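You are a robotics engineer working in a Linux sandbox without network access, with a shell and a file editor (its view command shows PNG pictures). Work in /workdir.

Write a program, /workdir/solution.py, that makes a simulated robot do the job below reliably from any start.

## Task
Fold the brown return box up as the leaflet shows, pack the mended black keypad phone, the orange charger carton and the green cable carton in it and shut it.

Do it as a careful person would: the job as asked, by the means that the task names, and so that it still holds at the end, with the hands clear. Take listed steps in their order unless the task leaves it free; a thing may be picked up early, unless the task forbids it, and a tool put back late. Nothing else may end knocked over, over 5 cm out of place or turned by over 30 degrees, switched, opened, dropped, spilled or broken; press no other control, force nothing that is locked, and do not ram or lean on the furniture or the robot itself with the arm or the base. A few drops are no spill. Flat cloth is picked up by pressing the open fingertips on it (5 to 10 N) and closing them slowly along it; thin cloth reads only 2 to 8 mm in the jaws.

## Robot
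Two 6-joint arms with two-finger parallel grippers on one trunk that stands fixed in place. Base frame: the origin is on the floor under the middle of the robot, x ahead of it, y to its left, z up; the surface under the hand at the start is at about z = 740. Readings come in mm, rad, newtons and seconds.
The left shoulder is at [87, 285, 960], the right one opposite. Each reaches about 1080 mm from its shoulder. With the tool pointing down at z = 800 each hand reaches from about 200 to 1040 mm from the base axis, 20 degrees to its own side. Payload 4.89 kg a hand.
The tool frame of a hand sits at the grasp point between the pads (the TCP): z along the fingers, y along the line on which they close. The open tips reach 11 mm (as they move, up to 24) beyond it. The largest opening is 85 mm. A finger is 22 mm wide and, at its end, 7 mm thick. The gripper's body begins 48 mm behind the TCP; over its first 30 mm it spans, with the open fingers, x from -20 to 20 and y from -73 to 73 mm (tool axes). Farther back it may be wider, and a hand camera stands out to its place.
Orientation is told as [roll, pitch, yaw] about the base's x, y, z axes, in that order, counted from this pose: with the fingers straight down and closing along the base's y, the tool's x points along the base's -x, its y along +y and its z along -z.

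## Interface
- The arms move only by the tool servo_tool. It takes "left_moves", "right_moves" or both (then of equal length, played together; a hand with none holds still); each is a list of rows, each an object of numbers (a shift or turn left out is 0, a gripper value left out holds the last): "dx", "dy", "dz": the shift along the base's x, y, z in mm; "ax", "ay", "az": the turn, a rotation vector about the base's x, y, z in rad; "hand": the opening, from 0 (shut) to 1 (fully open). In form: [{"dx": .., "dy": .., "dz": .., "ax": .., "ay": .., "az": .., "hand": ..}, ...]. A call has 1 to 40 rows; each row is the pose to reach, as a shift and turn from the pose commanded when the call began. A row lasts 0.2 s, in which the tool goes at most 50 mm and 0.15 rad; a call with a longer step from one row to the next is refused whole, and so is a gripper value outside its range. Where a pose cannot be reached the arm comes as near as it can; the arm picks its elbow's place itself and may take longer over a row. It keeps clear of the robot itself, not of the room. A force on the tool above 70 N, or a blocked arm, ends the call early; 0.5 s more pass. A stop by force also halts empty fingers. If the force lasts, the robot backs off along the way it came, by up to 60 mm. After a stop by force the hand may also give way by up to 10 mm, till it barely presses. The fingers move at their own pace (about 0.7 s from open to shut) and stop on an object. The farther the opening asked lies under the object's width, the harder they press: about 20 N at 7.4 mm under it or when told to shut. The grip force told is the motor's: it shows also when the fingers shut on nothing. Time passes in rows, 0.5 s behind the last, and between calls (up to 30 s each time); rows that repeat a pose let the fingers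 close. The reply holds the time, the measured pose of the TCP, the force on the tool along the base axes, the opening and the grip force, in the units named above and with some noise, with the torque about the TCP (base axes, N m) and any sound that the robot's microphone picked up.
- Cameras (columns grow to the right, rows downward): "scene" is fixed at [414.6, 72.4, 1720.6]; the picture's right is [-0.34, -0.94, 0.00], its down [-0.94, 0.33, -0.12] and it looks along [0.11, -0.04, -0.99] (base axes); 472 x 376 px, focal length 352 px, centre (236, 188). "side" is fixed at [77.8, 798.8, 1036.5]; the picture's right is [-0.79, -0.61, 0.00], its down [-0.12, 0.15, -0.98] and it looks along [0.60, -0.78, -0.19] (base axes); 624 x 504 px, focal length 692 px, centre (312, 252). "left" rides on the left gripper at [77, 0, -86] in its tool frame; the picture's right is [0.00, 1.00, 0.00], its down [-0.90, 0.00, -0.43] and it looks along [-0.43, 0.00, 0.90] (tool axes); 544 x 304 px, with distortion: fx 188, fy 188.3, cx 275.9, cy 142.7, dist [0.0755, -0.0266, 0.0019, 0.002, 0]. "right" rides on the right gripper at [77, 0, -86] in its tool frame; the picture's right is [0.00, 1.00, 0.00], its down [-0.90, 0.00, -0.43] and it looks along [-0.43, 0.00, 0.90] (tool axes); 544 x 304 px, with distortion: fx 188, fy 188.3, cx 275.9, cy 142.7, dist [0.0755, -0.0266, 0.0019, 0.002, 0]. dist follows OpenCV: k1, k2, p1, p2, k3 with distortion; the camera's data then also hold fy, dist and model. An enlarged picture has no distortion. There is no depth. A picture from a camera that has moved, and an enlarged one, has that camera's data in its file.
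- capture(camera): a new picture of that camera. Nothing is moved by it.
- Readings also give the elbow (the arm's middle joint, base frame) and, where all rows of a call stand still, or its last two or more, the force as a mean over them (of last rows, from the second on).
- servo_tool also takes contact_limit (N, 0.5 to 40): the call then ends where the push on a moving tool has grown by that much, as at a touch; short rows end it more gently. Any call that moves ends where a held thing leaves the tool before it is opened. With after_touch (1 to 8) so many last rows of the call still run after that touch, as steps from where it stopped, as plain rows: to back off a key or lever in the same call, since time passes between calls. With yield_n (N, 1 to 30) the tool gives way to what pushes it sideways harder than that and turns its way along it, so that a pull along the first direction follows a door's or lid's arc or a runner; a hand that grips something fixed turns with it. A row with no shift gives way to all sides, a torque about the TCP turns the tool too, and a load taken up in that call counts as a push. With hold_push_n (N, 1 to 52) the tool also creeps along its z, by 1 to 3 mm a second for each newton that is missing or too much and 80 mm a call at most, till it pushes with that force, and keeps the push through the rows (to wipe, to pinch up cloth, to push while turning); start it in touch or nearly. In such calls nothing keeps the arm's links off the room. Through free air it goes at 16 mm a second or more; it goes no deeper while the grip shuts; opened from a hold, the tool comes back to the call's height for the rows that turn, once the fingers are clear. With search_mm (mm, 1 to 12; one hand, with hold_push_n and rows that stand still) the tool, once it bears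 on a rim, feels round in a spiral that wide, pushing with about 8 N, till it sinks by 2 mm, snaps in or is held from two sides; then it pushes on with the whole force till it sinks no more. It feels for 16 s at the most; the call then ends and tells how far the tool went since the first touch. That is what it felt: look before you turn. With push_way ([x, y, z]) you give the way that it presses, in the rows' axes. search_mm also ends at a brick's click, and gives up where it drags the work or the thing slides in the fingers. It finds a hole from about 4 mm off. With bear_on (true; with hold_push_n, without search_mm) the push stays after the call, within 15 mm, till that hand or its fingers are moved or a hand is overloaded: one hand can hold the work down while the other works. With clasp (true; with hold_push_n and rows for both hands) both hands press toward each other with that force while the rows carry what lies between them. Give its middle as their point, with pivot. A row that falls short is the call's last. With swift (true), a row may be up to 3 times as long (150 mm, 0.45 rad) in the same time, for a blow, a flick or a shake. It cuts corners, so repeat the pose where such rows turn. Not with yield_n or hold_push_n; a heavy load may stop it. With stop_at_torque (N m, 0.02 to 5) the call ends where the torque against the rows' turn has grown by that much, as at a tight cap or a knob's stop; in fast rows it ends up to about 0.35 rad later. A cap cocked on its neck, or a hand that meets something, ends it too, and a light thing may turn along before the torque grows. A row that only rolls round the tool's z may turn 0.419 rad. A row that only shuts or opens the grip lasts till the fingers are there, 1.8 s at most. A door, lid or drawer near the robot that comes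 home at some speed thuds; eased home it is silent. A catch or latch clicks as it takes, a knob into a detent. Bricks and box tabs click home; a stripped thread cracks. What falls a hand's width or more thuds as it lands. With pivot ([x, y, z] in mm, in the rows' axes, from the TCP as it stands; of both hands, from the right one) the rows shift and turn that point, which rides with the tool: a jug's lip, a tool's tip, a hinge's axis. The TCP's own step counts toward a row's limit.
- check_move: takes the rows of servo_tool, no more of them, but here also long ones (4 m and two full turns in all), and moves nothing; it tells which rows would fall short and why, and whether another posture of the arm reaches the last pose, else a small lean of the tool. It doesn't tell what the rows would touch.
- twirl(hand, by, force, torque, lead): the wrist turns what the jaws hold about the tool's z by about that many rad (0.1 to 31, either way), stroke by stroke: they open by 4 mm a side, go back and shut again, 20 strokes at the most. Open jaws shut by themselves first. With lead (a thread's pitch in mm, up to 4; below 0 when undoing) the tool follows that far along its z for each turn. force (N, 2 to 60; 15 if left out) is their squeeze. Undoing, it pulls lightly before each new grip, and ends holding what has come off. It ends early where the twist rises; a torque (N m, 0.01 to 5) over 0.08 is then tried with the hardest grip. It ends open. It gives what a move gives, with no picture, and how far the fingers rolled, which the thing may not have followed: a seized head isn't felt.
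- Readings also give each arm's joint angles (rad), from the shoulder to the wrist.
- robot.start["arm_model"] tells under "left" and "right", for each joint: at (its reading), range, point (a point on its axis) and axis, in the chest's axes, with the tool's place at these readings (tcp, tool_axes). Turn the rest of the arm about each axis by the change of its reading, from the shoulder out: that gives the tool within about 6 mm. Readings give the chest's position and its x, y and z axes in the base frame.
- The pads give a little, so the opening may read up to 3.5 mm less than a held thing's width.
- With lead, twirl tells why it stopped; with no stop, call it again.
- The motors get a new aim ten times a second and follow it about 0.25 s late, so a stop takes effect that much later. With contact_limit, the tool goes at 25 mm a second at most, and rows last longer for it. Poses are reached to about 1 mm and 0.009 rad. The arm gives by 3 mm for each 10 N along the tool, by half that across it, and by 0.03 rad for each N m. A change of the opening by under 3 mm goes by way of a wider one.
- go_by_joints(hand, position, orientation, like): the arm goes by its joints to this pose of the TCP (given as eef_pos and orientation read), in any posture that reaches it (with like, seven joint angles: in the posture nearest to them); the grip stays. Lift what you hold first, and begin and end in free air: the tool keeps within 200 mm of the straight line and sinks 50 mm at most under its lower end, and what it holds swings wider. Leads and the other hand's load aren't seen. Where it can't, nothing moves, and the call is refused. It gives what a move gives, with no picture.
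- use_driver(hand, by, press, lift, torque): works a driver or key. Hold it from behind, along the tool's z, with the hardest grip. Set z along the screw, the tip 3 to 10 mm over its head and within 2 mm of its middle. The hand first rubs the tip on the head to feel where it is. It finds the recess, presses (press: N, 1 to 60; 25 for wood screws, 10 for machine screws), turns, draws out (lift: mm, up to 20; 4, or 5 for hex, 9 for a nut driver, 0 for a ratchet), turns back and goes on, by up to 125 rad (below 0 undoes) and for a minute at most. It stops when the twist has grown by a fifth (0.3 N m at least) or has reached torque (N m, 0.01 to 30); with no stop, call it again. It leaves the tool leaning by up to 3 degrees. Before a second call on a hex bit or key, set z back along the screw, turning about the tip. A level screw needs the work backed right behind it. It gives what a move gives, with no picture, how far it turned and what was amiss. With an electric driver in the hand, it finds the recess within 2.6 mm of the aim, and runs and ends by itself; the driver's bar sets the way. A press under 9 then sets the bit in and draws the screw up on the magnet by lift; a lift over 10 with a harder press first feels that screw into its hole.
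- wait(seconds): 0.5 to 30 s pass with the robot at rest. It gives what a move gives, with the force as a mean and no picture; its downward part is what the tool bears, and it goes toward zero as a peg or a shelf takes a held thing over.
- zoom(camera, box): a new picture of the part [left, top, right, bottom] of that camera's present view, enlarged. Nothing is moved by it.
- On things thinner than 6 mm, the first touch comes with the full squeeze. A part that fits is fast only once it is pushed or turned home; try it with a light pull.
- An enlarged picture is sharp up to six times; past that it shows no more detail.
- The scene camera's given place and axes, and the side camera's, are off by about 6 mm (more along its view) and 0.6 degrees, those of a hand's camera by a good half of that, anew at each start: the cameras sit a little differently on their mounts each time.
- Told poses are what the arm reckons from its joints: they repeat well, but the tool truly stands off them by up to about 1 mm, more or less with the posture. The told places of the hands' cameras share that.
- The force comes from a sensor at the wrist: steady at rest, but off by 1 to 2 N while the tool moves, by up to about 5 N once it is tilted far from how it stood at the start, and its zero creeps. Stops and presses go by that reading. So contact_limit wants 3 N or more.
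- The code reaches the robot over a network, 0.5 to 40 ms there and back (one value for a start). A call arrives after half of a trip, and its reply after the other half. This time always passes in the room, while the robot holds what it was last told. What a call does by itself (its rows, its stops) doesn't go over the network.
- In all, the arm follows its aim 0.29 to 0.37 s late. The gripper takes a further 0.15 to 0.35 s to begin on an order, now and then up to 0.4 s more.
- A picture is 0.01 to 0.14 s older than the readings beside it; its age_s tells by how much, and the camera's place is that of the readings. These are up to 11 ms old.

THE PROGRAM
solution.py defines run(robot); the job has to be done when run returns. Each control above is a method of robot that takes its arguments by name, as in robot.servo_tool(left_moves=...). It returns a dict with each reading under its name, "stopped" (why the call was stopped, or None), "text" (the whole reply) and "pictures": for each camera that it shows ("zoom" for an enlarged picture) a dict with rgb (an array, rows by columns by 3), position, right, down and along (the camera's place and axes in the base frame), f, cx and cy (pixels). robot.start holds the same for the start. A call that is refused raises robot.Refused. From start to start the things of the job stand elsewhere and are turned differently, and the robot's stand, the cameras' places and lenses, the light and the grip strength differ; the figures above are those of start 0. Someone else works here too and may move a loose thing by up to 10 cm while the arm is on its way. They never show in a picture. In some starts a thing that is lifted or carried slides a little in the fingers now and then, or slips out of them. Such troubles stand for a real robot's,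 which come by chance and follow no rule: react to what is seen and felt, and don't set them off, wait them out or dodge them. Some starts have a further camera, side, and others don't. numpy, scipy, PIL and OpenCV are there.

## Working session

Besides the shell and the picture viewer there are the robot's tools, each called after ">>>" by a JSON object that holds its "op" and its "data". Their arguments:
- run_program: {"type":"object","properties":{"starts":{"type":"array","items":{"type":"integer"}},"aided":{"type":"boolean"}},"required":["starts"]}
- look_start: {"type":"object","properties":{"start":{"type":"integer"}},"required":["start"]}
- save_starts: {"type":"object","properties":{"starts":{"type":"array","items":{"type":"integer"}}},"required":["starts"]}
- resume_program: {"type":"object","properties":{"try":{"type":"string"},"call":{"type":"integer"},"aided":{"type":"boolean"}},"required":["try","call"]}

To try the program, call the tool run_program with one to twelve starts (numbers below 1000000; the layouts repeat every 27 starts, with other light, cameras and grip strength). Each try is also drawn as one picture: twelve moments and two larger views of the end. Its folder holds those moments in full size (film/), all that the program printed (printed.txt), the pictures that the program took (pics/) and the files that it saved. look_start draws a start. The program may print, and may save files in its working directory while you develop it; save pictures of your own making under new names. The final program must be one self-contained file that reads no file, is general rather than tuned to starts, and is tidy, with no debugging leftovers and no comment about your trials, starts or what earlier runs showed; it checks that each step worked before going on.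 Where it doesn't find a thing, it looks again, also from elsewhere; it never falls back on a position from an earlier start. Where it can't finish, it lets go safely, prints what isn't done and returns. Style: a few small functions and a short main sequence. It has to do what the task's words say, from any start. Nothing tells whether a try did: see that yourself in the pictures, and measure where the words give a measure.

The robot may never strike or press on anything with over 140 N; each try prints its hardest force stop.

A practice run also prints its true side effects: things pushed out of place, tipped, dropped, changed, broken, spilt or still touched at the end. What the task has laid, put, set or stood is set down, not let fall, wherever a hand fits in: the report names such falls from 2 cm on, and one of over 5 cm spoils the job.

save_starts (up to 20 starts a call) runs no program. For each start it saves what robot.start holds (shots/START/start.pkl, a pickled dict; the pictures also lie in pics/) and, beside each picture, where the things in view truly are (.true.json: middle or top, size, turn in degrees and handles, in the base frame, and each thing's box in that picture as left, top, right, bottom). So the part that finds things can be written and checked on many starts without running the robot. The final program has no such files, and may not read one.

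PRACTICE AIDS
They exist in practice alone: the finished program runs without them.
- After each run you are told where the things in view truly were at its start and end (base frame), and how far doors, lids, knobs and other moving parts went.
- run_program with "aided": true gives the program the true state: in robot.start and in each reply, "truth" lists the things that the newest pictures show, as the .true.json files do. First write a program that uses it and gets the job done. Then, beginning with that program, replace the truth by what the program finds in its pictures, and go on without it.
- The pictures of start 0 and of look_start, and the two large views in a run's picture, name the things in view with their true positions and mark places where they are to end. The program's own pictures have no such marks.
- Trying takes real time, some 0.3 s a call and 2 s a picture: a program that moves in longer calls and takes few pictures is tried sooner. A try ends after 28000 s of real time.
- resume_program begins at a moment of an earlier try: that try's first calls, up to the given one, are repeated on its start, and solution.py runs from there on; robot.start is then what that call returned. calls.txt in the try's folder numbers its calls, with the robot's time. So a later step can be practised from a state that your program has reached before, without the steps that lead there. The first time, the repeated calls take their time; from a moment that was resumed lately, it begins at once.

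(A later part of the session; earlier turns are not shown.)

View /workdir/pics/m.png

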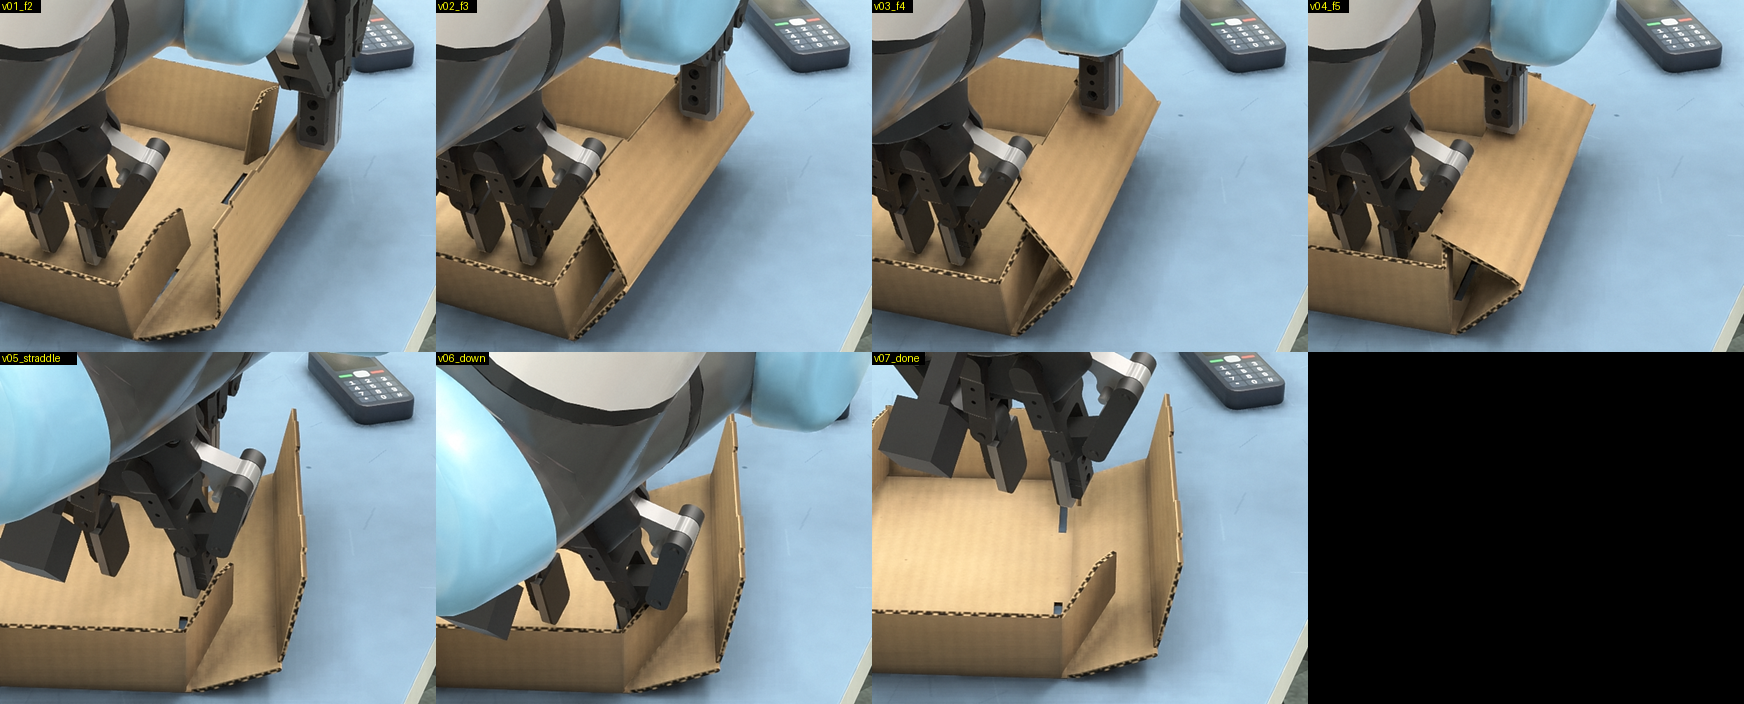

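```bash
cd /workdir && ls && cat dev/core.py
```

```text
__pycache__
dev
dry.py
geo.py
last.sh
mk.sh
mont.py
pics
rect.py
runs
shots
solution.py
start0
import cv2
import numpy as np
from scipy.spatial.transform import Rotation

SIDE = {"left": 1, "right": -1}
OTHER = {"left": "right", "right": "left"}
DOWN = np.diag([-1.0, 1.0, -1.0])   # the tool's axes at orientation [0, 0, 0]
OPEN = 85.0


class Failed(Exception):
    """A step could not be done."""


def vec(*xs):
    return np.array(xs, float)


def turn(x=0.0, y=0.0, z=0.0):
    """Rotation matrix of a rotation vector given in degrees."""
    return Rotation.from_rotvec([x, y, z], degrees=True).as_matrix()


def tip_reach(gap):
    """How far the fingertips stand beyond the TCP at this opening."""
    return float(np.interp(gap, [0, 20, 40, 60, 85], [24, 24, 22.3, 18.8, 11]))


class Frame:
    """A level frame on the table. For the box: x toward the lid, y to the left."""

    def __init__(self, origin, yaw):
        self.origin, self.yaw, self.axes = vec(*origin), yaw, turn(z=yaw)

    def world(self, p):
        return np.asarray(p, float) @ self.axes.T + self.origin

    def local(self, p):
        return (np.asarray(p, float) - self.origin) @ self.axes

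    def pose(self, point, yaw=0.0, lean=(0, 0), gap=0.0, touch=(0, 0)):
        """Hand pose that puts the fingertips at `point`: their middle, or the spot `touch` (x, y) beside it.
        The hand's body leans by so many degrees toward x and y."""
        tilt = turn(-lean[1], lean[0])
        tcp = vec(*point) - tilt @ vec(*touch, -tip_reach(gap))
        return self.world(tcp), self.axes @ tilt @ turn(z=yaw) @ DOWN, gap


class Arms:
    """Both arms, moved through lists of poses (position, axes, opening)."""

    def __init__(self, robot):
        self.robot, self.state = robot, robot.start
        self.aim = {hand: self.pose(hand) for hand in SIDE}

    def pose(self, hand):
        axes = Rotation.from_euler("xyz", self.state[hand + "_orientation"]).as_matrix() @ DOWN
        return vec(*self.state[hand + "_eef_pos"]), axes, self.state[hand + "_opening"]

    def force(self, hand):
        return vec(*self.state[hand + "_contact_force"])

    def wait(self, seconds):
        self.state = self.robot.wait(seconds=seconds)

    def steps(self, hand, poses, speed):
        """The way through the poses, cut into rows of 0.2 s at `speed` mm/s."""
        rows, (p, axes, _) = [], self.aim[hand]
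        for q, new_axes, gap in poses:
            spin = Rotation.from_matrix(new_axes @ axes.T).as_rotvec()
            n = max(1, int(np.ceil(max(np.linalg.norm(q - p) / (0.2 * speed), np.linalg.norm(spin) / 0.14) - 0.01)))
            rows += [(p + (q - p) * i / n, Rotation.from_rotvec(spin * i / n).as_matrix() @ axes, gap)
                     for i in range(1, n + 1)]
            p, axes = q, new_axes
        return rows

    def move(self, ways, speed=230.0, **options):
        """Moves each hand of `ways` through its poses. Returns why it stopped early, or None."""
        rows = {hand: self.steps(hand, poses, speed) for hand, poses in ways.items()}
        count = max(map(len, rows.values()))
        for first in range(0, count, 40):
            moves = {}
            for hand, way in rows.items():
                part = (way + way[-1:] * count)[first:min(first + 40, count)]
                moves[hand + "_moves"] = [self.row(hand, pose) for pose in part]
                self.aim[hand] = part[-1]
            self.state = self.robot.servo_tool(**moves, **options)
            short = [hand for hand in ways if hand + " hand out of reach" in self.state["text"]]
            if self.state["stopped"] or short:
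                for hand in SIDE if self.state["stopped"] else ways:
                    self.aim[hand] = (*self.pose(hand)[:2], self.aim[hand][2])
                return self.state["stopped"] or "out of reach"
        return None

    def row(self, hand, pose):
        p, axes, _ = self.aim[hand]
        numbers = [*(pose[0] - p), *Rotation.from_matrix(pose[1] @ axes.T).as_rotvec(), np.clip(pose[2] / OPEN, 0, 1)]
        return dict(zip(("dx", "dy", "dz", "ax", "ay", "az", "hand"), map(float, numbers)))

    def go(self, hand, *poses, **options):
        return self.move({hand: poses}, **options)

    def both(self, way, **options):
        """Moves both hands; `way` gives the poses for the left (1) and the right (-1) one."""
        return self.move({hand: way(s) for hand, s in SIDE.items()}, **options)

    def shifted(self, hand, by, gap=None):
        p, axes, old_gap = self.aim[hand]
        return p + by, axes, old_gap if gap is None else gap
```

```bash
cd /workdir && cat dev/fold1.py dev/dbg.py dev/m1.py dev/m2.py; cat mk.sh last.sh; ls dev
```

```text
FLOOR_X, FLOOR_Y, WALL = 61.5, 96.5, 47.0
EAR_X = 58.2
FRONT = 98.9   # from the front crease to the inner wall's edge


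def polar(radius, angle):
    return radius * vec(np.cos(np.radians(angle)), np.sin(np.radians(angle)))


def between(a, b):
    """Frames from a to b in small steps, turning about the blank's middle."""
    p, q = a.world((48, 0, 0)), b.world((48, 0, 0))
    n = int(max(np.linalg.norm(q - p) / 25, abs(b.yaw - a.yaw) / 6)) + 1
    yaws = np.linspace(a.yaw, b.yaw, n + 1)
    return [Frame(c - turn(z=yaw) @ vec(48, 0, 0), yaw) for c, yaw in zip(np.linspace(p, q, n + 1), yaws)]


def carry_blank(arms, frames, flip=1):
    """Takes the flat blank between both hands by the edges of its sides and moves it through the frames."""
    def at(box, s, clear, z):
        s *= flip
        return box.pose((38, s * (FLOOR_Y + WALL + clear), z), 90 - 90 * flip, touch=(0, -7 * s))
    first, last = frames[0], frames[-1]
    arms.both(lambda s: [at(first, s, 10, 80)])
    arms.both(lambda s: [at(first, s, 10, 6)])
    arms.both(lambda s: [at(first, s, 10, -0.5), at(first, s, -3, -0.5)], speed=25)
    log(arms, first, 'squeezed', 'left', 'right')
    arms.both(lambda s: [at(first, s, -3, 3)] * 2 + [at(box, s, -3, 3) for box in frames] + [at(last, s, -3, 3)] * 2 + [at(last, s, -3, 0.5)], speed=150)
    log(arms, last, 'carried', 'left', 'right')
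    arms.both(lambda s: [at(last, s, 8, 1), at(last, s, 8, 1), at(last, s, 12, 30), at(last, s, 12, 90)])
    log(arms, last, 'let go', 'left', 'right')


class Crease:
    """A crease that lies on the table, and the poses of a shut hand that pushes its flap with the fingers' narrow side."""

    def __init__(self, box, spot, out, yaw):
        self.box, self.spot, self.out, self.yaw = box, vec(*spot), vec(*out), yaw

    def at(self, away, z, lean=0.0):
        return self.box.pose((*(self.spot + away * self.out), z), self.yaw, lean * self.out, touch=-11 * self.out)

    def arc(self, angle, radius, lean=0.0, z=0.0):
        away, up = polar(radius, angle)
        return self.at(away, up + z, lean)


def catch_edge(arms, hand, crease, width, push):
    """Sets the fingertips on the table and presses them against the flap's edge. Returns their distance from the crease and their height."""
    arms.go(hand, crease.at(width + 8, 90))
    arms.go(hand, crease.at(width + 8, 5))
    rest = arms.force(hand)
    arms.go(hand, crease.at(width + 8, -2), speed=20)
    low = arms.pose(hand)[0][2] - crease.at(0, 0)[0][2] - 0.3
    arms.go(hand, crease.at(width + 8, low))
    reach = width - push / 2.5
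    for _ in range(4):
        arms.go(hand, crease.at(reach, low), speed=25)
        felt = (arms.force(hand) - rest) @ crease.box.axes[:, :2] @ crease.out
        log(arms, crease.box, f'edge low={low:.1f} reach={reach-width:.1f} push={felt:.1f}', hand)
        reach += (felt - push) / 2.5
        if felt > 0.6 * push:
            return reach, low
    raise Failed("no edge felt")


def fold_side(arms, hand, box):
    s = SIDE[hand]
    crease = Crease(box, (0, s * FLOOR_Y), (0, s), -90 * s)
    r, low = catch_edge(arms, hand, crease, WALL, 8)
    arms.go(hand, *[crease.arc(a, r, 0, low) for a in (0, 5, 10, 15, 20)], speed=40)
    log(arms, box, 'side20', hand)
    rise = [(30, r, 10), (40, r, 17), (50, r - 1, 24), (60, r - 3, 30), (70, 39, 30), (80, 38, 30)]
    arms.go(hand, *[crease.arc(*step, low) for step in rise], speed=40)
    log(arms, box, 'side80', hand)
    arms.go(hand, *[crease.arc(a, 38, lean, 2.5) for a, lean in ((90, 25), (105, 20), (120, 15), (135, 15))], speed=60)
    log(arms, box, 'side135', hand)
    arms.wait(4)
    arms.go(hand, *[crease.arc(a, r, 20, 2.5) for a, r in ((120, 39), (100, 40), (80, 41), (60, 44), (62, 90))], speed=120)
    log(arms, box, 'side done', hand)


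def hold_floor(arms, hand, box):
    """Presses the floor to the table with the fingertips."""
    s = SIDE[hand]
    at = lambda z: box.pose((0, s * 42, z), -90 * s, (0, s * 20), 20)
    arms.go(hand, at(90))
    arms.go(hand, at(16))
    arms.go(hand, at(-5), speed=40)
    log(arms, box, 'hold', hand)


def swap(arms, box, holder):
    """The holder lets go, and the other hand takes its place."""
    s = SIDE[holder]
    up = arms.shifted(holder, vec(0, 0, 90))
    arms.move({holder: [up, box.pose((0, s * 150, 95), -90 * s)], OTHER[holder]: [box.pose((0, -s * 70, 100), 90 * s, (0, -s * 20), 20)]})
    hold_floor(arms, OTHER[holder], box)


def fold_ear(arms, hand, box, end, most=165):
    """Sweeps the shut fingers round the ear's crease, low down so that the side stays where it is."""
    s = SIDE[hand]
    def at(angle, z=9.0, clear=0.0):
        c, n = polar(1, angle)
        off, lean = 1.5 + 11 * abs(n) + 7 * abs(c) + clear, np.interp(angle, [60, 150], [1, 0])
        tip = end * (EAR_X + 30 * c + off * n), s * (99 - 30 * n + off * c), z
        return box.pose(tip, 0, (end * 8 * lean, s * 20 * lean))
    arms.go(hand, at(0, 90, 38))
    arms.go(hand, at(0, 9, 38), at(0, 9, 20), *[at(a) for a in np.linspace(0, most, 10)], speed=110)
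    log(arms, box, 'ear swept', hand)
    arms.go(hand, at(140), at(115), at(90), at(70), at(70), at(70, 40), at(70, 90), speed=200)
    log(arms, box, 'ear done', hand)


def raise_front(arms, hand, box):
    s = SIDE[hand]
    crease = Crease(box, (-FLOOR_X, 0), (-1, 0), 0)
    r, low = catch_edge(arms, hand, crease, FRONT, 6)
    arms.go(hand, *[crease.at(r + d, low + z) for d, z in [(-0.5, 5), (-1.5, 10), (-3, 16), (-7, 25), (-15, 36), (-28, 45)]], speed=50)
    log(arms, box, 'curled', hand)
    arms.go(hand, crease.at(85, 38), crease.at(106, 25), crease.at(108, 15), speed=100)
    crease = Crease(box, (-FLOOR_X, 27 * s), (-1, 0), 0)
    arms.go(hand, crease.at(106, 4), speed=100)
    log(arms, box, 'released', hand)
    way = [(93, 4), (86, 14), (78, 28), (66, 43), (52, 54), (36, 62), (20, 70), (5, 73), (-10, 73), (-22, 71), (-31, 64), (-35, 54)]
    for n, part in enumerate((way[:2], way[2:4], way[4:6], way[6:8], way[8:10], way[10:])):
        arms.go(hand, *[crease.at(*spot) for spot in part], speed=50)
        log(arms, box, f'front {part[-1]}', hand)
        if n > 1: shot(arms,'side',f'f{n}',box.world((-60,0,40)),240)


def tuck_front(arms, hand, box):
    s = SIDE[hand]
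    at = lambda x, z, gap: box.pose((x, 56 * s, z), -90 * s, (0, 20 * s), gap)
    arms.go(hand, arms.shifted(hand, vec(0, 0, 40)), at(0, 80, 20), at(0, 80, 20), at(-50, 80, 40))
    arms.go(hand, at(-50, 44, 40), speed=50)
    log(arms, box, 'straddled', hand)
    shot(arms,'side','straddle',box.world((-60,0,40)),240)
    other = OTHER[hand]
    arms.go(other, arms.shifted(other, vec(0, 0, 30)), box.pose((-30, -150 * s, 110)))
    arms.go(hand, at(-50, 28, 40), speed=40)
    log(arms, box, 'down28', hand)
    arms.go(hand, at(-52, 14, 40), speed=40)
    log(arms, box, 'down14', hand)
    shot(arms,'side','down',box.world((-60,0,40)),240)
    arms.go(hand, at(-56, 14, 26), speed=40)
    log(arms, box, 'gap26', hand)
    arms.go(hand, at(-58, 14, 0), speed=40)
    log(arms, box, 'pinched', hand)
    arms.go(hand, at(-58, 14, 26), speed=40)
    arms.go(hand, at(-58, 90, 26))
    log(arms, box, 'opened', hand)
    shot(arms,'side','done',box.world((-60,0,30)),240)
import time, builtins
from PIL import Image
np.set_printoptions(precision=1, suppress=True, linewidth=200)
def print(*a):
    with open('log.txt','a') as f: builtins.print(*a,file=f)
SHORT={'left side':'LS','right side':'RS','left front ear':'LFE','right front ear':'RFE','left back ear':'LBE','right back ear':'RBE','front wall':'FW','wall top':'WT','inner wall':'IW','back wall':'BW','lid':'LID','lid flap':'FL','left lid wing':'LW','right lid wing':'RW'}
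class Spy:
    """wraps the robot: keeps the truth, logs stops and sounds"""
    def __init__(s,robot):
        s._r=robot; s.start=robot.start; s.Refused=robot.Refused; s.truth={}; s.fresh=[]; s.cams={}; s.n=0; s.calls=0; s.t0=time.time(); s.note(robot.start)
    def note(s,r):
        s.fresh=[]
        for t in r.get('truth') or []:
            n=t['name'].replace('brown return box ',''); s.truth[n]=t; s.fresh.append(n)
        for c,p in (r.get('pictures') or {}).items():
            if c!='zoom': s.cams[c]=p
        if r.get('stopped') and 'as much as was asked' not in r['stopped']: print('   STOP',r['stopped'][:200])
        for l in r.get('text','').split('\n'):
            if any(w in l for w in ('sound','click','thud','heard','crack','out of reach')): print('   SOUND',l[:200])
        if 'left_eef_pos' in r: s.last=r
        return r
    def __getattr__(s,name):
        f=getattr(s._r,name)
        def g(*a,**k):
            s.calls+=1
            return s.note(f(*a,**k))
        return g
def log(arms,box,tag,*hands):
    s=arms.robot
    if type(s._r).__name__=='Mock': s._r.tag='after '+tag; return
    b=s.truth.get('brown return box'); out=f"#{s.calls} t{arms.state['t']:.0f} {tag}:"
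    for h in hands: out+=f" {h[0]} e={(arms.pose(h)[0]-arms.aim[h][0])@box.axes} F={arms.force(h)@box.axes} g={arms.pose(h)[2]:.0f}"
    if b and 'brown return box' in s.fresh: out+=f" | {box.local(b['centre'])[:2]} {(b['yaw']+90-box.yaw+180)%360-180:.0f} {b['tilt']}"
    out+=' '+' '.join(f"{v}={s.truth[k]['now']:.0f}" for k,v in SHORT.items() if k in s.fresh and abs(s.truth[k]['now'])>=1)
    print(out)
def shot(arms,cam,name,at=None,size=330):
    s=arms.robot
    if type(s._r).__name__=='Mock': return
    if at is None or cam in SIDE or cam not in s.cams: p=s.capture(camera=cam)['pictures'][cam]
    if at is not None:
        c=s.cams[cam]; d=np.array(at)-c['position']; z=d@c['along']
        x=c['cx']+c['f']*(d@c['right'])/z; y=c['cy']+c['f']*(d@c['down'])/z; w=c['f']*size/z/2
        H,W=c['rgb'].shape[:2]; hh=w*H/W
        p=s.zoom(camera=cam,box=[int(max(0,x-w)),int(max(0,y-hh)),int(min(W,x+w)),int(min(H,y+hh))])['pictures']['zoom']
    if name: s.n+=1; Image.fromarray(p['rgb']).save(f'v{s.n:02d}_{name}.png')
def true_box(robot):
    T=robot.truth; b=T['brown return box']; c=vec(*b['centre'][:2]); a=b['yaw']+90
    return Frame((c[0],c[1],740),a)
def resume(robot,lift=15):
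    robot=Spy(robot)
    if type(robot._r).__name__!='Mock':
        if lift: st=robot.servo_tool(left_moves=[dict(dz=lift)]*2,right_moves=[dict(dz=lift)]*2)
        else: st=robot.start
        robot.capture(camera='scene')
        if 'brown return box' not in robot.truth: robot.capture(camera='left'); robot.capture(camera='right')
        robot.start=st
    arms=Arms(robot)
    return robot,arms,true_box(robot)
def run(robot):
    robot=Spy(robot); arms=Arms(robot); box=true_box(robot)
    goal=Frame((560,68,740),0)
    arms.both(lambda s:[box.pose((38,160*s,80))])
    shot(arms,'right',None)
    carry_blank(arms,between(box,goal))
    box=goal
    arms.move({'right':[box.pose((0,-150,95),90)],'left':[box.pose((0,70,100),-90,(0,20),20)]})
    hold_floor(arms,'left',box)
    fold_side(arms,'right',box)
    swap(arms,box,'left')
    shot(arms,'left',None)
    fold_side(arms,'left',box)
    if 'Mock' not in str(robot._r) and robot.truth['left side']['now']<60: return
    for end in (1,-1): fold_ear(arms,'left',box,end)
    swap(arms,box,'right')
    shot(arms,'right',None)
    for end in (1,-1): fold_ear(arms,'right',box,end)
    raise_front(arms,'right',box)
    print('real',time.time()-robot.t0)
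def run(robot):
    robot,arms,box=resume(robot)
    hold_floor(arms,'left',box)
    shot(arms,'right',None)
    raise_front(arms,'right',box)
    tuck_front(arms,'left',box)
#!/bin/bash
cd /workdir; cat "$@" > solution.py; python3 -m py_compile solution.py
#!/bin/bash
d=$(ls -d /workdir/runs/* | sort -V | tail -1); echo $d; cut -c1-${2:-220} $d/log.txt | tail -${1:-60}; tail -5 $d/printed.txt
ls $d/v*.png >/dev/null 2>&1 && python3 /workdir/mont.py /workdir/pics/m.png ${3:-3} ${4:-0.8} $d/v*.png
core.py
dbg.py
e1.py
e2.py
e3.py
e4.py
fold1.py
lib0.py
m1.py
m2.py
mock.py
ov.py
```

```bash
cd /workdir && ls runs && cat runs/023_start24/log.txt && ls runs/023_start24 runs/023_start24/film; cat dev/mock.py dry.py; ls start0/pics; ls pics
```

```text
003_start0
004_start0
005_start24
006_start24
007_start24
008_start24
009_start24
010_start24
011_start24
012_start24
013_start24
014_start24
015_start24
016_start24
017_start24
018_start24
019_start24
020_start24
021_start24
022_start24
023_start24
#5 t98 hold: l e=[ 1.6 -0.3 11.1] F=[-4.9 -0.7 24.5] g=21 | [0. 0.] 0 0 LS=69 RS=67 LFE=83 RFE=84 LBE=84 RBE=84
#11 t103 edge low=-0.2 reach=-2.4 push=6.6: r e=[-2.3  0.1  0.2] F=[-5.9 -0.9  0.5] g=0 | [0. 0.] 0 0 LS=69 RS=67 LFE=83 RFE=84 LBE=84 RBE=84
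#12 t106 curled: r e=[-1.6  0.3  1.6] F=[-6.   0.1  3.7] g=0 | [3. 1.] 1 0 LS=69 RS=67 LFE=83 RFE=84 LBE=84 RBE=84 FW=1 WT=40 IW=19
#14 t108 released: r e=[-0.6  0.1  0.4] F=[ 0.3 -0.1  0.4] g=0 | [3. 1.] 1 0 LS=69 RS=67 LFE=83 RFE=84 LBE=84 RBE=84 WT=15 IW=4
#15 t110 front (86, 14): r e=[-2.6  0.3  0.1] F=[-6.1 -1.1  2.1] g=0 | [3. 1.] 1 0 LS=69 RS=67 LFE=83 RFE=84 LBE=84 RBE=84 WT=23 IW=9
#16 t111 front (66, 43): r e=[-1.5  0.4  0.5] F=[-3.7  1.5  0.7] g=0 | [3. 1.] 1 0 LS=69 RS=67 LFE=83 RFE=84 LBE=84 RBE=84 FW=11 WT=38 IW=16
#17 t112 front (36, 62): r e=[-1.6  0.6  1.1] F=[-3.6  1.8  1.4] g=0 | [3. 1.] 1 0 LS=69 RS=67 LFE=83 RFE=84 LBE=84 RBE=84 FW=28 WT=50 IW=18
#20 t114 front (5, 73): r e=[-1.2  0.7  1.6] F=[-2.8  1.7  3.2] g=0 | [3. 0.] 1 0 LS=69 RS=67 LFE=83 RFE=84 LBE=84 RBE=84 FW=54 WT=52 IW=16
#22 t116 front (-22, 71): r e=[-5.7  0.   0.7] F=[-15.   -2.9   4.8] g=0 | [13.  4.] 8 0 LS=69 RS=67 LFE=83 RFE=84 LBE=84 RBE=84 FW=52 WT=66 IW=16
#24 t118 front (-35, 54): r e=[-0.4  1.1  2.7] F=[-1.   0.7  5.1] g=0 | [15.  5.] 10 0 LS=79 RS=77 LFE=105 RFE=108 LBE=84 RBE=84 FW=45 WT=97 IW=16
   STOP stopped in row 3 (left hand): the held thing left the tool; the commanded pose is now the measured one
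#27 t121 straddled: l e=[-0.3 -0.6  1.5] F=[-0.4  0.9 -1.1] g=40 | [ 9. 18.] 22 0 LS=75 RS=76 LFE=68 RFE=84 LBE=84 RBE=84 FW=20 WT=53 IW=5
#30 t123 down28: l e=[-0.6 -0.3  1. ] F=[-1.5  1.4 -1.2] g=40 | [ 9. 18.] 22 0 LS=75 RS=76 LFE=66 RFE=84 LBE=84 RBE=84 FW=20 WT=53 IW=5
#31 t124 down14: l e=[-0.7 -0.6  1.8] F=[-1.4  0.3  1.7] g=40 | [ 8. 18.] 22 0 LS=75 RS=76 LFE=59 RFE=84 LBE=84 RBE=84 FW=20 WT=53 IW=5
#33 t126 gap26: l e=[-0.5 -1.1  0.4] F=[-0.8  0.6 -1.3] g=26 | [ 8. 18.] 22 0 LS=76 RS=76 LFE=60 RFE=84 LBE=84 RBE=84 FW=20 WT=53 IW=5
#34 t128 pinched: l e=[-0.4 -0.1  0.8] F=[-1.   0.4 -1.4] g=0 | [ 8. 18.] 22 0 LS=76 RS=76 LFE=64 RFE=84 LBE=84 RBE=84 FW=20 WT=53 IW=5
#36 t130 opened: l e=[-1.2 -0.5  1. ] F=[-1.5  1.2 -1.6] g=26 | [ 7. 18.] 22 0 LS=76 RS=76 LFE=64 RFE=84 LBE=84 RBE=84 FW=20 WT=53 IW=5
runs/023_start24:
calls.txt
film
film.png
log.txt
pics
printed.txt
solution.py
v01_f2.png
v02_f3.png
v03_f4.png
v04_f5.png
v05_straddle.png
v06_down.png
v07_done.png

runs/023_start24/film:
00_91s.png
01_95s.png
02_95s.png
03_100s.png
04_106s.png
05_106s.png
06_112s.png
07_112s.png
08_119s.png
09_126s.png
10_126s.png
11_130s.png
"""Offline kinematic stand-in for the robot: reach, joint limits and clearances."""
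import pickle, numpy as np, sys
from scipy.spatial.transform import Rotation as Rot
R0=np.diag([-1.,1,-1])
def tip_len(g): return float(np.interp(g,[0,20,40,60,85],[24,23.8,22,18.5,11]))
def seg(a,b,r,n=None):
    a=np.array(a,float); b=np.array(b,float); n=n or max(2,int(np.linalg.norm(b-a)/r*1.2)+1)
    return [[*(a+(b-a)*t),r] for t in np.linspace(0,1,n)]
def hand_spheres(g):
    t=tip_len(g); S=[]; k=g/85
    for s in (-1,1):
        for x in (-7,0,7): S+=seg((x,s*(g/2+4),t-4),(x,s*(g/2+4),t-34),4)
        for x in (-7,7):
            S+=seg((x,s*(g/2+9),t-36),(x,s*(g/2+25.5),t-51),6.5)
            S+=seg((x,s*(g/2+25.5),t-51),(x,s*(55.5+6.6*k),-64-24*k),6.5)
        for x in (-13,0,13): S+=seg((x,s*(g/2+7.5),t-44.5),(x,s*13,-77),6.5)
        S+=seg((0,s*(55.5+6.6*k),-64-24*k),(0,s*30,-84),9)
        S+=seg((0,s*14,-95),(0,s*14,-110),29)
    S+=seg((0,0,-112),(0,0,-190),43)
    S+=[[82,0,-97,21]]+seg((75,0,-105),(40,0,-130),8)+[[-50,0,-125,20]]
    return np.array(S)
class Arm:
    def __init__(s,m,chest):
        s.idx=[0,1,3,4,5,6]; s.at=np.array(m['at'])[s.idx]; s.rng=np.array(m['range'])[s.idx]
        s.P=np.array(m['point'])[s.idx]+chest; s.A=np.array(m['axis'])[s.idx]; s.A/=np.linalg.norm(s.A,axis=1)[:,None]
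        s.tcp=np.array(m['tcp'])+chest; s.R=np.array(m['tool_axes']).T; s.q=s.at.copy()
    def fk(s,q):
        R=np.eye(3); t=np.zeros(3); P=[];A=[]
        for i in range(6):
            p=R@s.P[i]+t; a=R@s.A[i]; P.append(p); A.append(a)
            Q=Rot.from_rotvec(a*(q[i]-s.at[i])).as_matrix(); R=Q@R; t=Q@(t-p)+p
        return R@s.tcp+t,R@s.R,np.array(P),np.array(A)
    def ik(s,p,R):
        q=s.q.copy()
        for _ in range(30):
            x,Q,P,A=s.fk(q); e=np.r_[p-x,300*Rot.from_matrix(R@Q.T).as_rotvec()]
            if np.abs(e).max()<0.05: break
            J=np.r_[np.cross(A,x-P).T,300*A.T]
            q=np.clip(q+np.clip(np.linalg.solve(J.T@J+25*np.eye(6),J.T@e),-.3,.3),*s.rng.T)
        s.q=q; return np.abs(e).max()
    def spheres(s,g):
        x,R,P,A=s.fk(s.q); H=hand_spheres(g); H=np.c_[H[:,:3]@R.T+x,H[:,3]]
        w2=x-R[:,2]*242; z=R[:,2]; a=(P[4]-w2)/np.linalg.norm(P[4]-w2); b=(P[4]-P[3])/np.linalg.norm(P[4]-P[3])
        L=seg(w2+z*45,w2-z*25,43)+seg(w2,P[4]+a*25,43)+seg(P[4],P[3]-b*20,45)+seg(P[3],P[2],45)+seg(P[2],P[2]+b*130,60)+seg(P[2]+b*135,P[1],58)
        return H,np.array(L)
def gap(A,B):
    D=np.linalg.norm(A[:,None,:3]-B[None,:,:3],axis=2)-A[:,None,3]-B[None,:,3]
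    i,j=np.unravel_index(D.argmin(),D.shape); return D[i,j],A[i,:3]
class Refused(Exception): pass
class Mock:
    Refused=Refused
    def __init__(s,n,truth=None,verbose=True):
        s.start=pickle.load(open(f'/workdir/shots/{n}/start.pkl','rb')); s.t=0; s.calls=0; s.verbose=verbose
        if truth: s.start['truth']=truth
        ch=np.array(s.start['chest position']); s.arm={h:Arm(s.start['arm_model'][h],ch) for h in ('left','right')}
        s.cmd={h:(np.array(s.start[h+'_eef_pos']),R0.copy()) for h in s.arm}; s.g={h:85. for h in s.arm}
        s.extra=None; s.tag=''; s.worst=(1e9,'')
    def reply(s,stopped=None):
        r=dict(stopped=stopped,t=s.t,text='',pictures={})
        for h,(p,R) in s.cmd.items():
            r[h+'_eef_pos']=list(p); r[h+'_orientation']=list(Rot.from_matrix(R@R0.T).as_euler('xyz')); r[h+'_contact_force']=[0,0,0]
            r[h+'_wrist_torque']=[0,0,0]; r[h+'_opening']=s.g[h]; r[h+'_grip_force']=0; r[h+'_joint angles']=list(np.insert(s.arm[h].q,2,0))
        return r
    def servo_tool(s,left_moves=None,right_moves=None,contact_limit=None,swift=False,**kw):
        mv={h:m for h,m in (('left',left_moves),('right',right_moves)) if m}; c0=dict(s.cmd); s.calls+=1
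        n=len(next(iter(mv.values()))); assert n<=40 and all(len(m)==n for m in mv.values())
        mg=(1e9,0); low=1e9; err=0; stopped=None; ex=(1e9,'')
        for i in range(n):
            dt=0.2
            for h,m in mv.items():
                r=m[i]; p=c0[h][0]+[r.get(k,0) for k in('dx','dy','dz')]; R=Rot.from_rotvec([r.get(k,0) for k in('ax','ay','az')]).as_matrix()@c0[h][1]
                d=np.linalg.norm(p-s.cmd[h][0]); rv=Rot.from_matrix(R@s.cmd[h][1].T).as_rotvec(); a=np.linalg.norm(rv); k=3 if swift else 1
                roll=d<1e-6 and np.linalg.norm(np.cross(rv,R[:,2]))<1e-6
                if d>50*k+1e-6 or a>(0.419 if roll else 0.15*k)+1e-6: raise Refused(f'step {d} {a}')
                if contact_limit: dt=max(dt,d/25)
                if 'hand' in r: s.g[h]=r['hand']*85
                s.cmd[h]=(p,R); err=max(err,s.arm[h].ik(p,R))
            s.t+=dt
            S={h:s.arm[h].spheres(s.g[h]) for h in s.arm}
            g=gap(np.r_[S['left'][0],S['left'][1]],np.r_[S['right'][0],S['right'][1]])
            if g[0]<mg[0]: mg=g
            for h in mv:
                A=np.r_[S[h][0],S[h][1]]; big=A[A[:,3]>4.5]; low=min(low,(big[:,2]-big[:,3]).min()-740)
                if s.extra:
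                    e=s.extra(A)
                    if e[0]<ex[0]: ex=e
                if contact_limit and (A[:,2]-A[:,3]).min()<740.4 and mv[h][-1].get('dz',0)<-1: stopped='touch'
            if stopped: break
        s.t+=0.5
        if mg[0]<s.worst[0]: s.worst=(mg[0],s.tag)
        lim=min(min((a.q-a.rng[:,0]).min(),(a.rng[:,1]-a.q).min()) for a in s.arm.values())
        flag=(' HANDS' if mg[0]<10 else '')+(' REACH' if err>1 else '')+(' LOW' if low<6 else '')+(' LIMIT' if lim<0.1 else '')+(' THING' if ex[0]<3 else '')
        if s.verbose or flag: print(f'{s.calls:3d} t={s.t:5.1f} {s.tag:22s} {"".join(h[0] for h in mv):2s} n={n:2d} gap={mg[0]:4.0f} low={low:4.0f} lim={lim:.2f} w2={[round(float(a.q[4]),2) for a in s.arm.values()]}'+(f' ex={ex[0]:.0f} {ex[1]}' if s.extra else '')+flag)
        return s.reply(stopped)
    def wait(s,seconds): s.t+=seconds; return s.reply()
    def capture(s,camera): return dict(stopped=None,text='',pictures={camera:s.start['pictures'][camera]})
    def zoom(s,camera,box): return dict(stopped=None,text='',pictures={'zoom':s.start['pictures'][camera]})
import sys,json,builtins,os
sys.path.insert(0,'/workdir/dev'); os.chdir('/tmp')
from mock import *
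n=int(sys.argv[1]); verbose=len(sys.argv)>2 and sys.argv[2]=='v'
truth=json.load(open(f'/workdir/shots/{n}/pics/000_scene.true.json'))['things']
G={}; exec(open('/workdir/solution.py').read().replace('if felt > 0.6 * push','reach = width - push / 2.5\n        if True'),G)
m=Mock(n,truth,verbose); G['run'](m); print('time',round(m.t),'calls',m.calls,'worst gap',m.worst)
000_left.json
000_left.png
000_right.json
000_right.png
000_scene.json
000_scene.png
000_side.json
000_side.png
all0.png
all1.png
all2.png
blankA.png
leafA.png
m.png
rect.png
```

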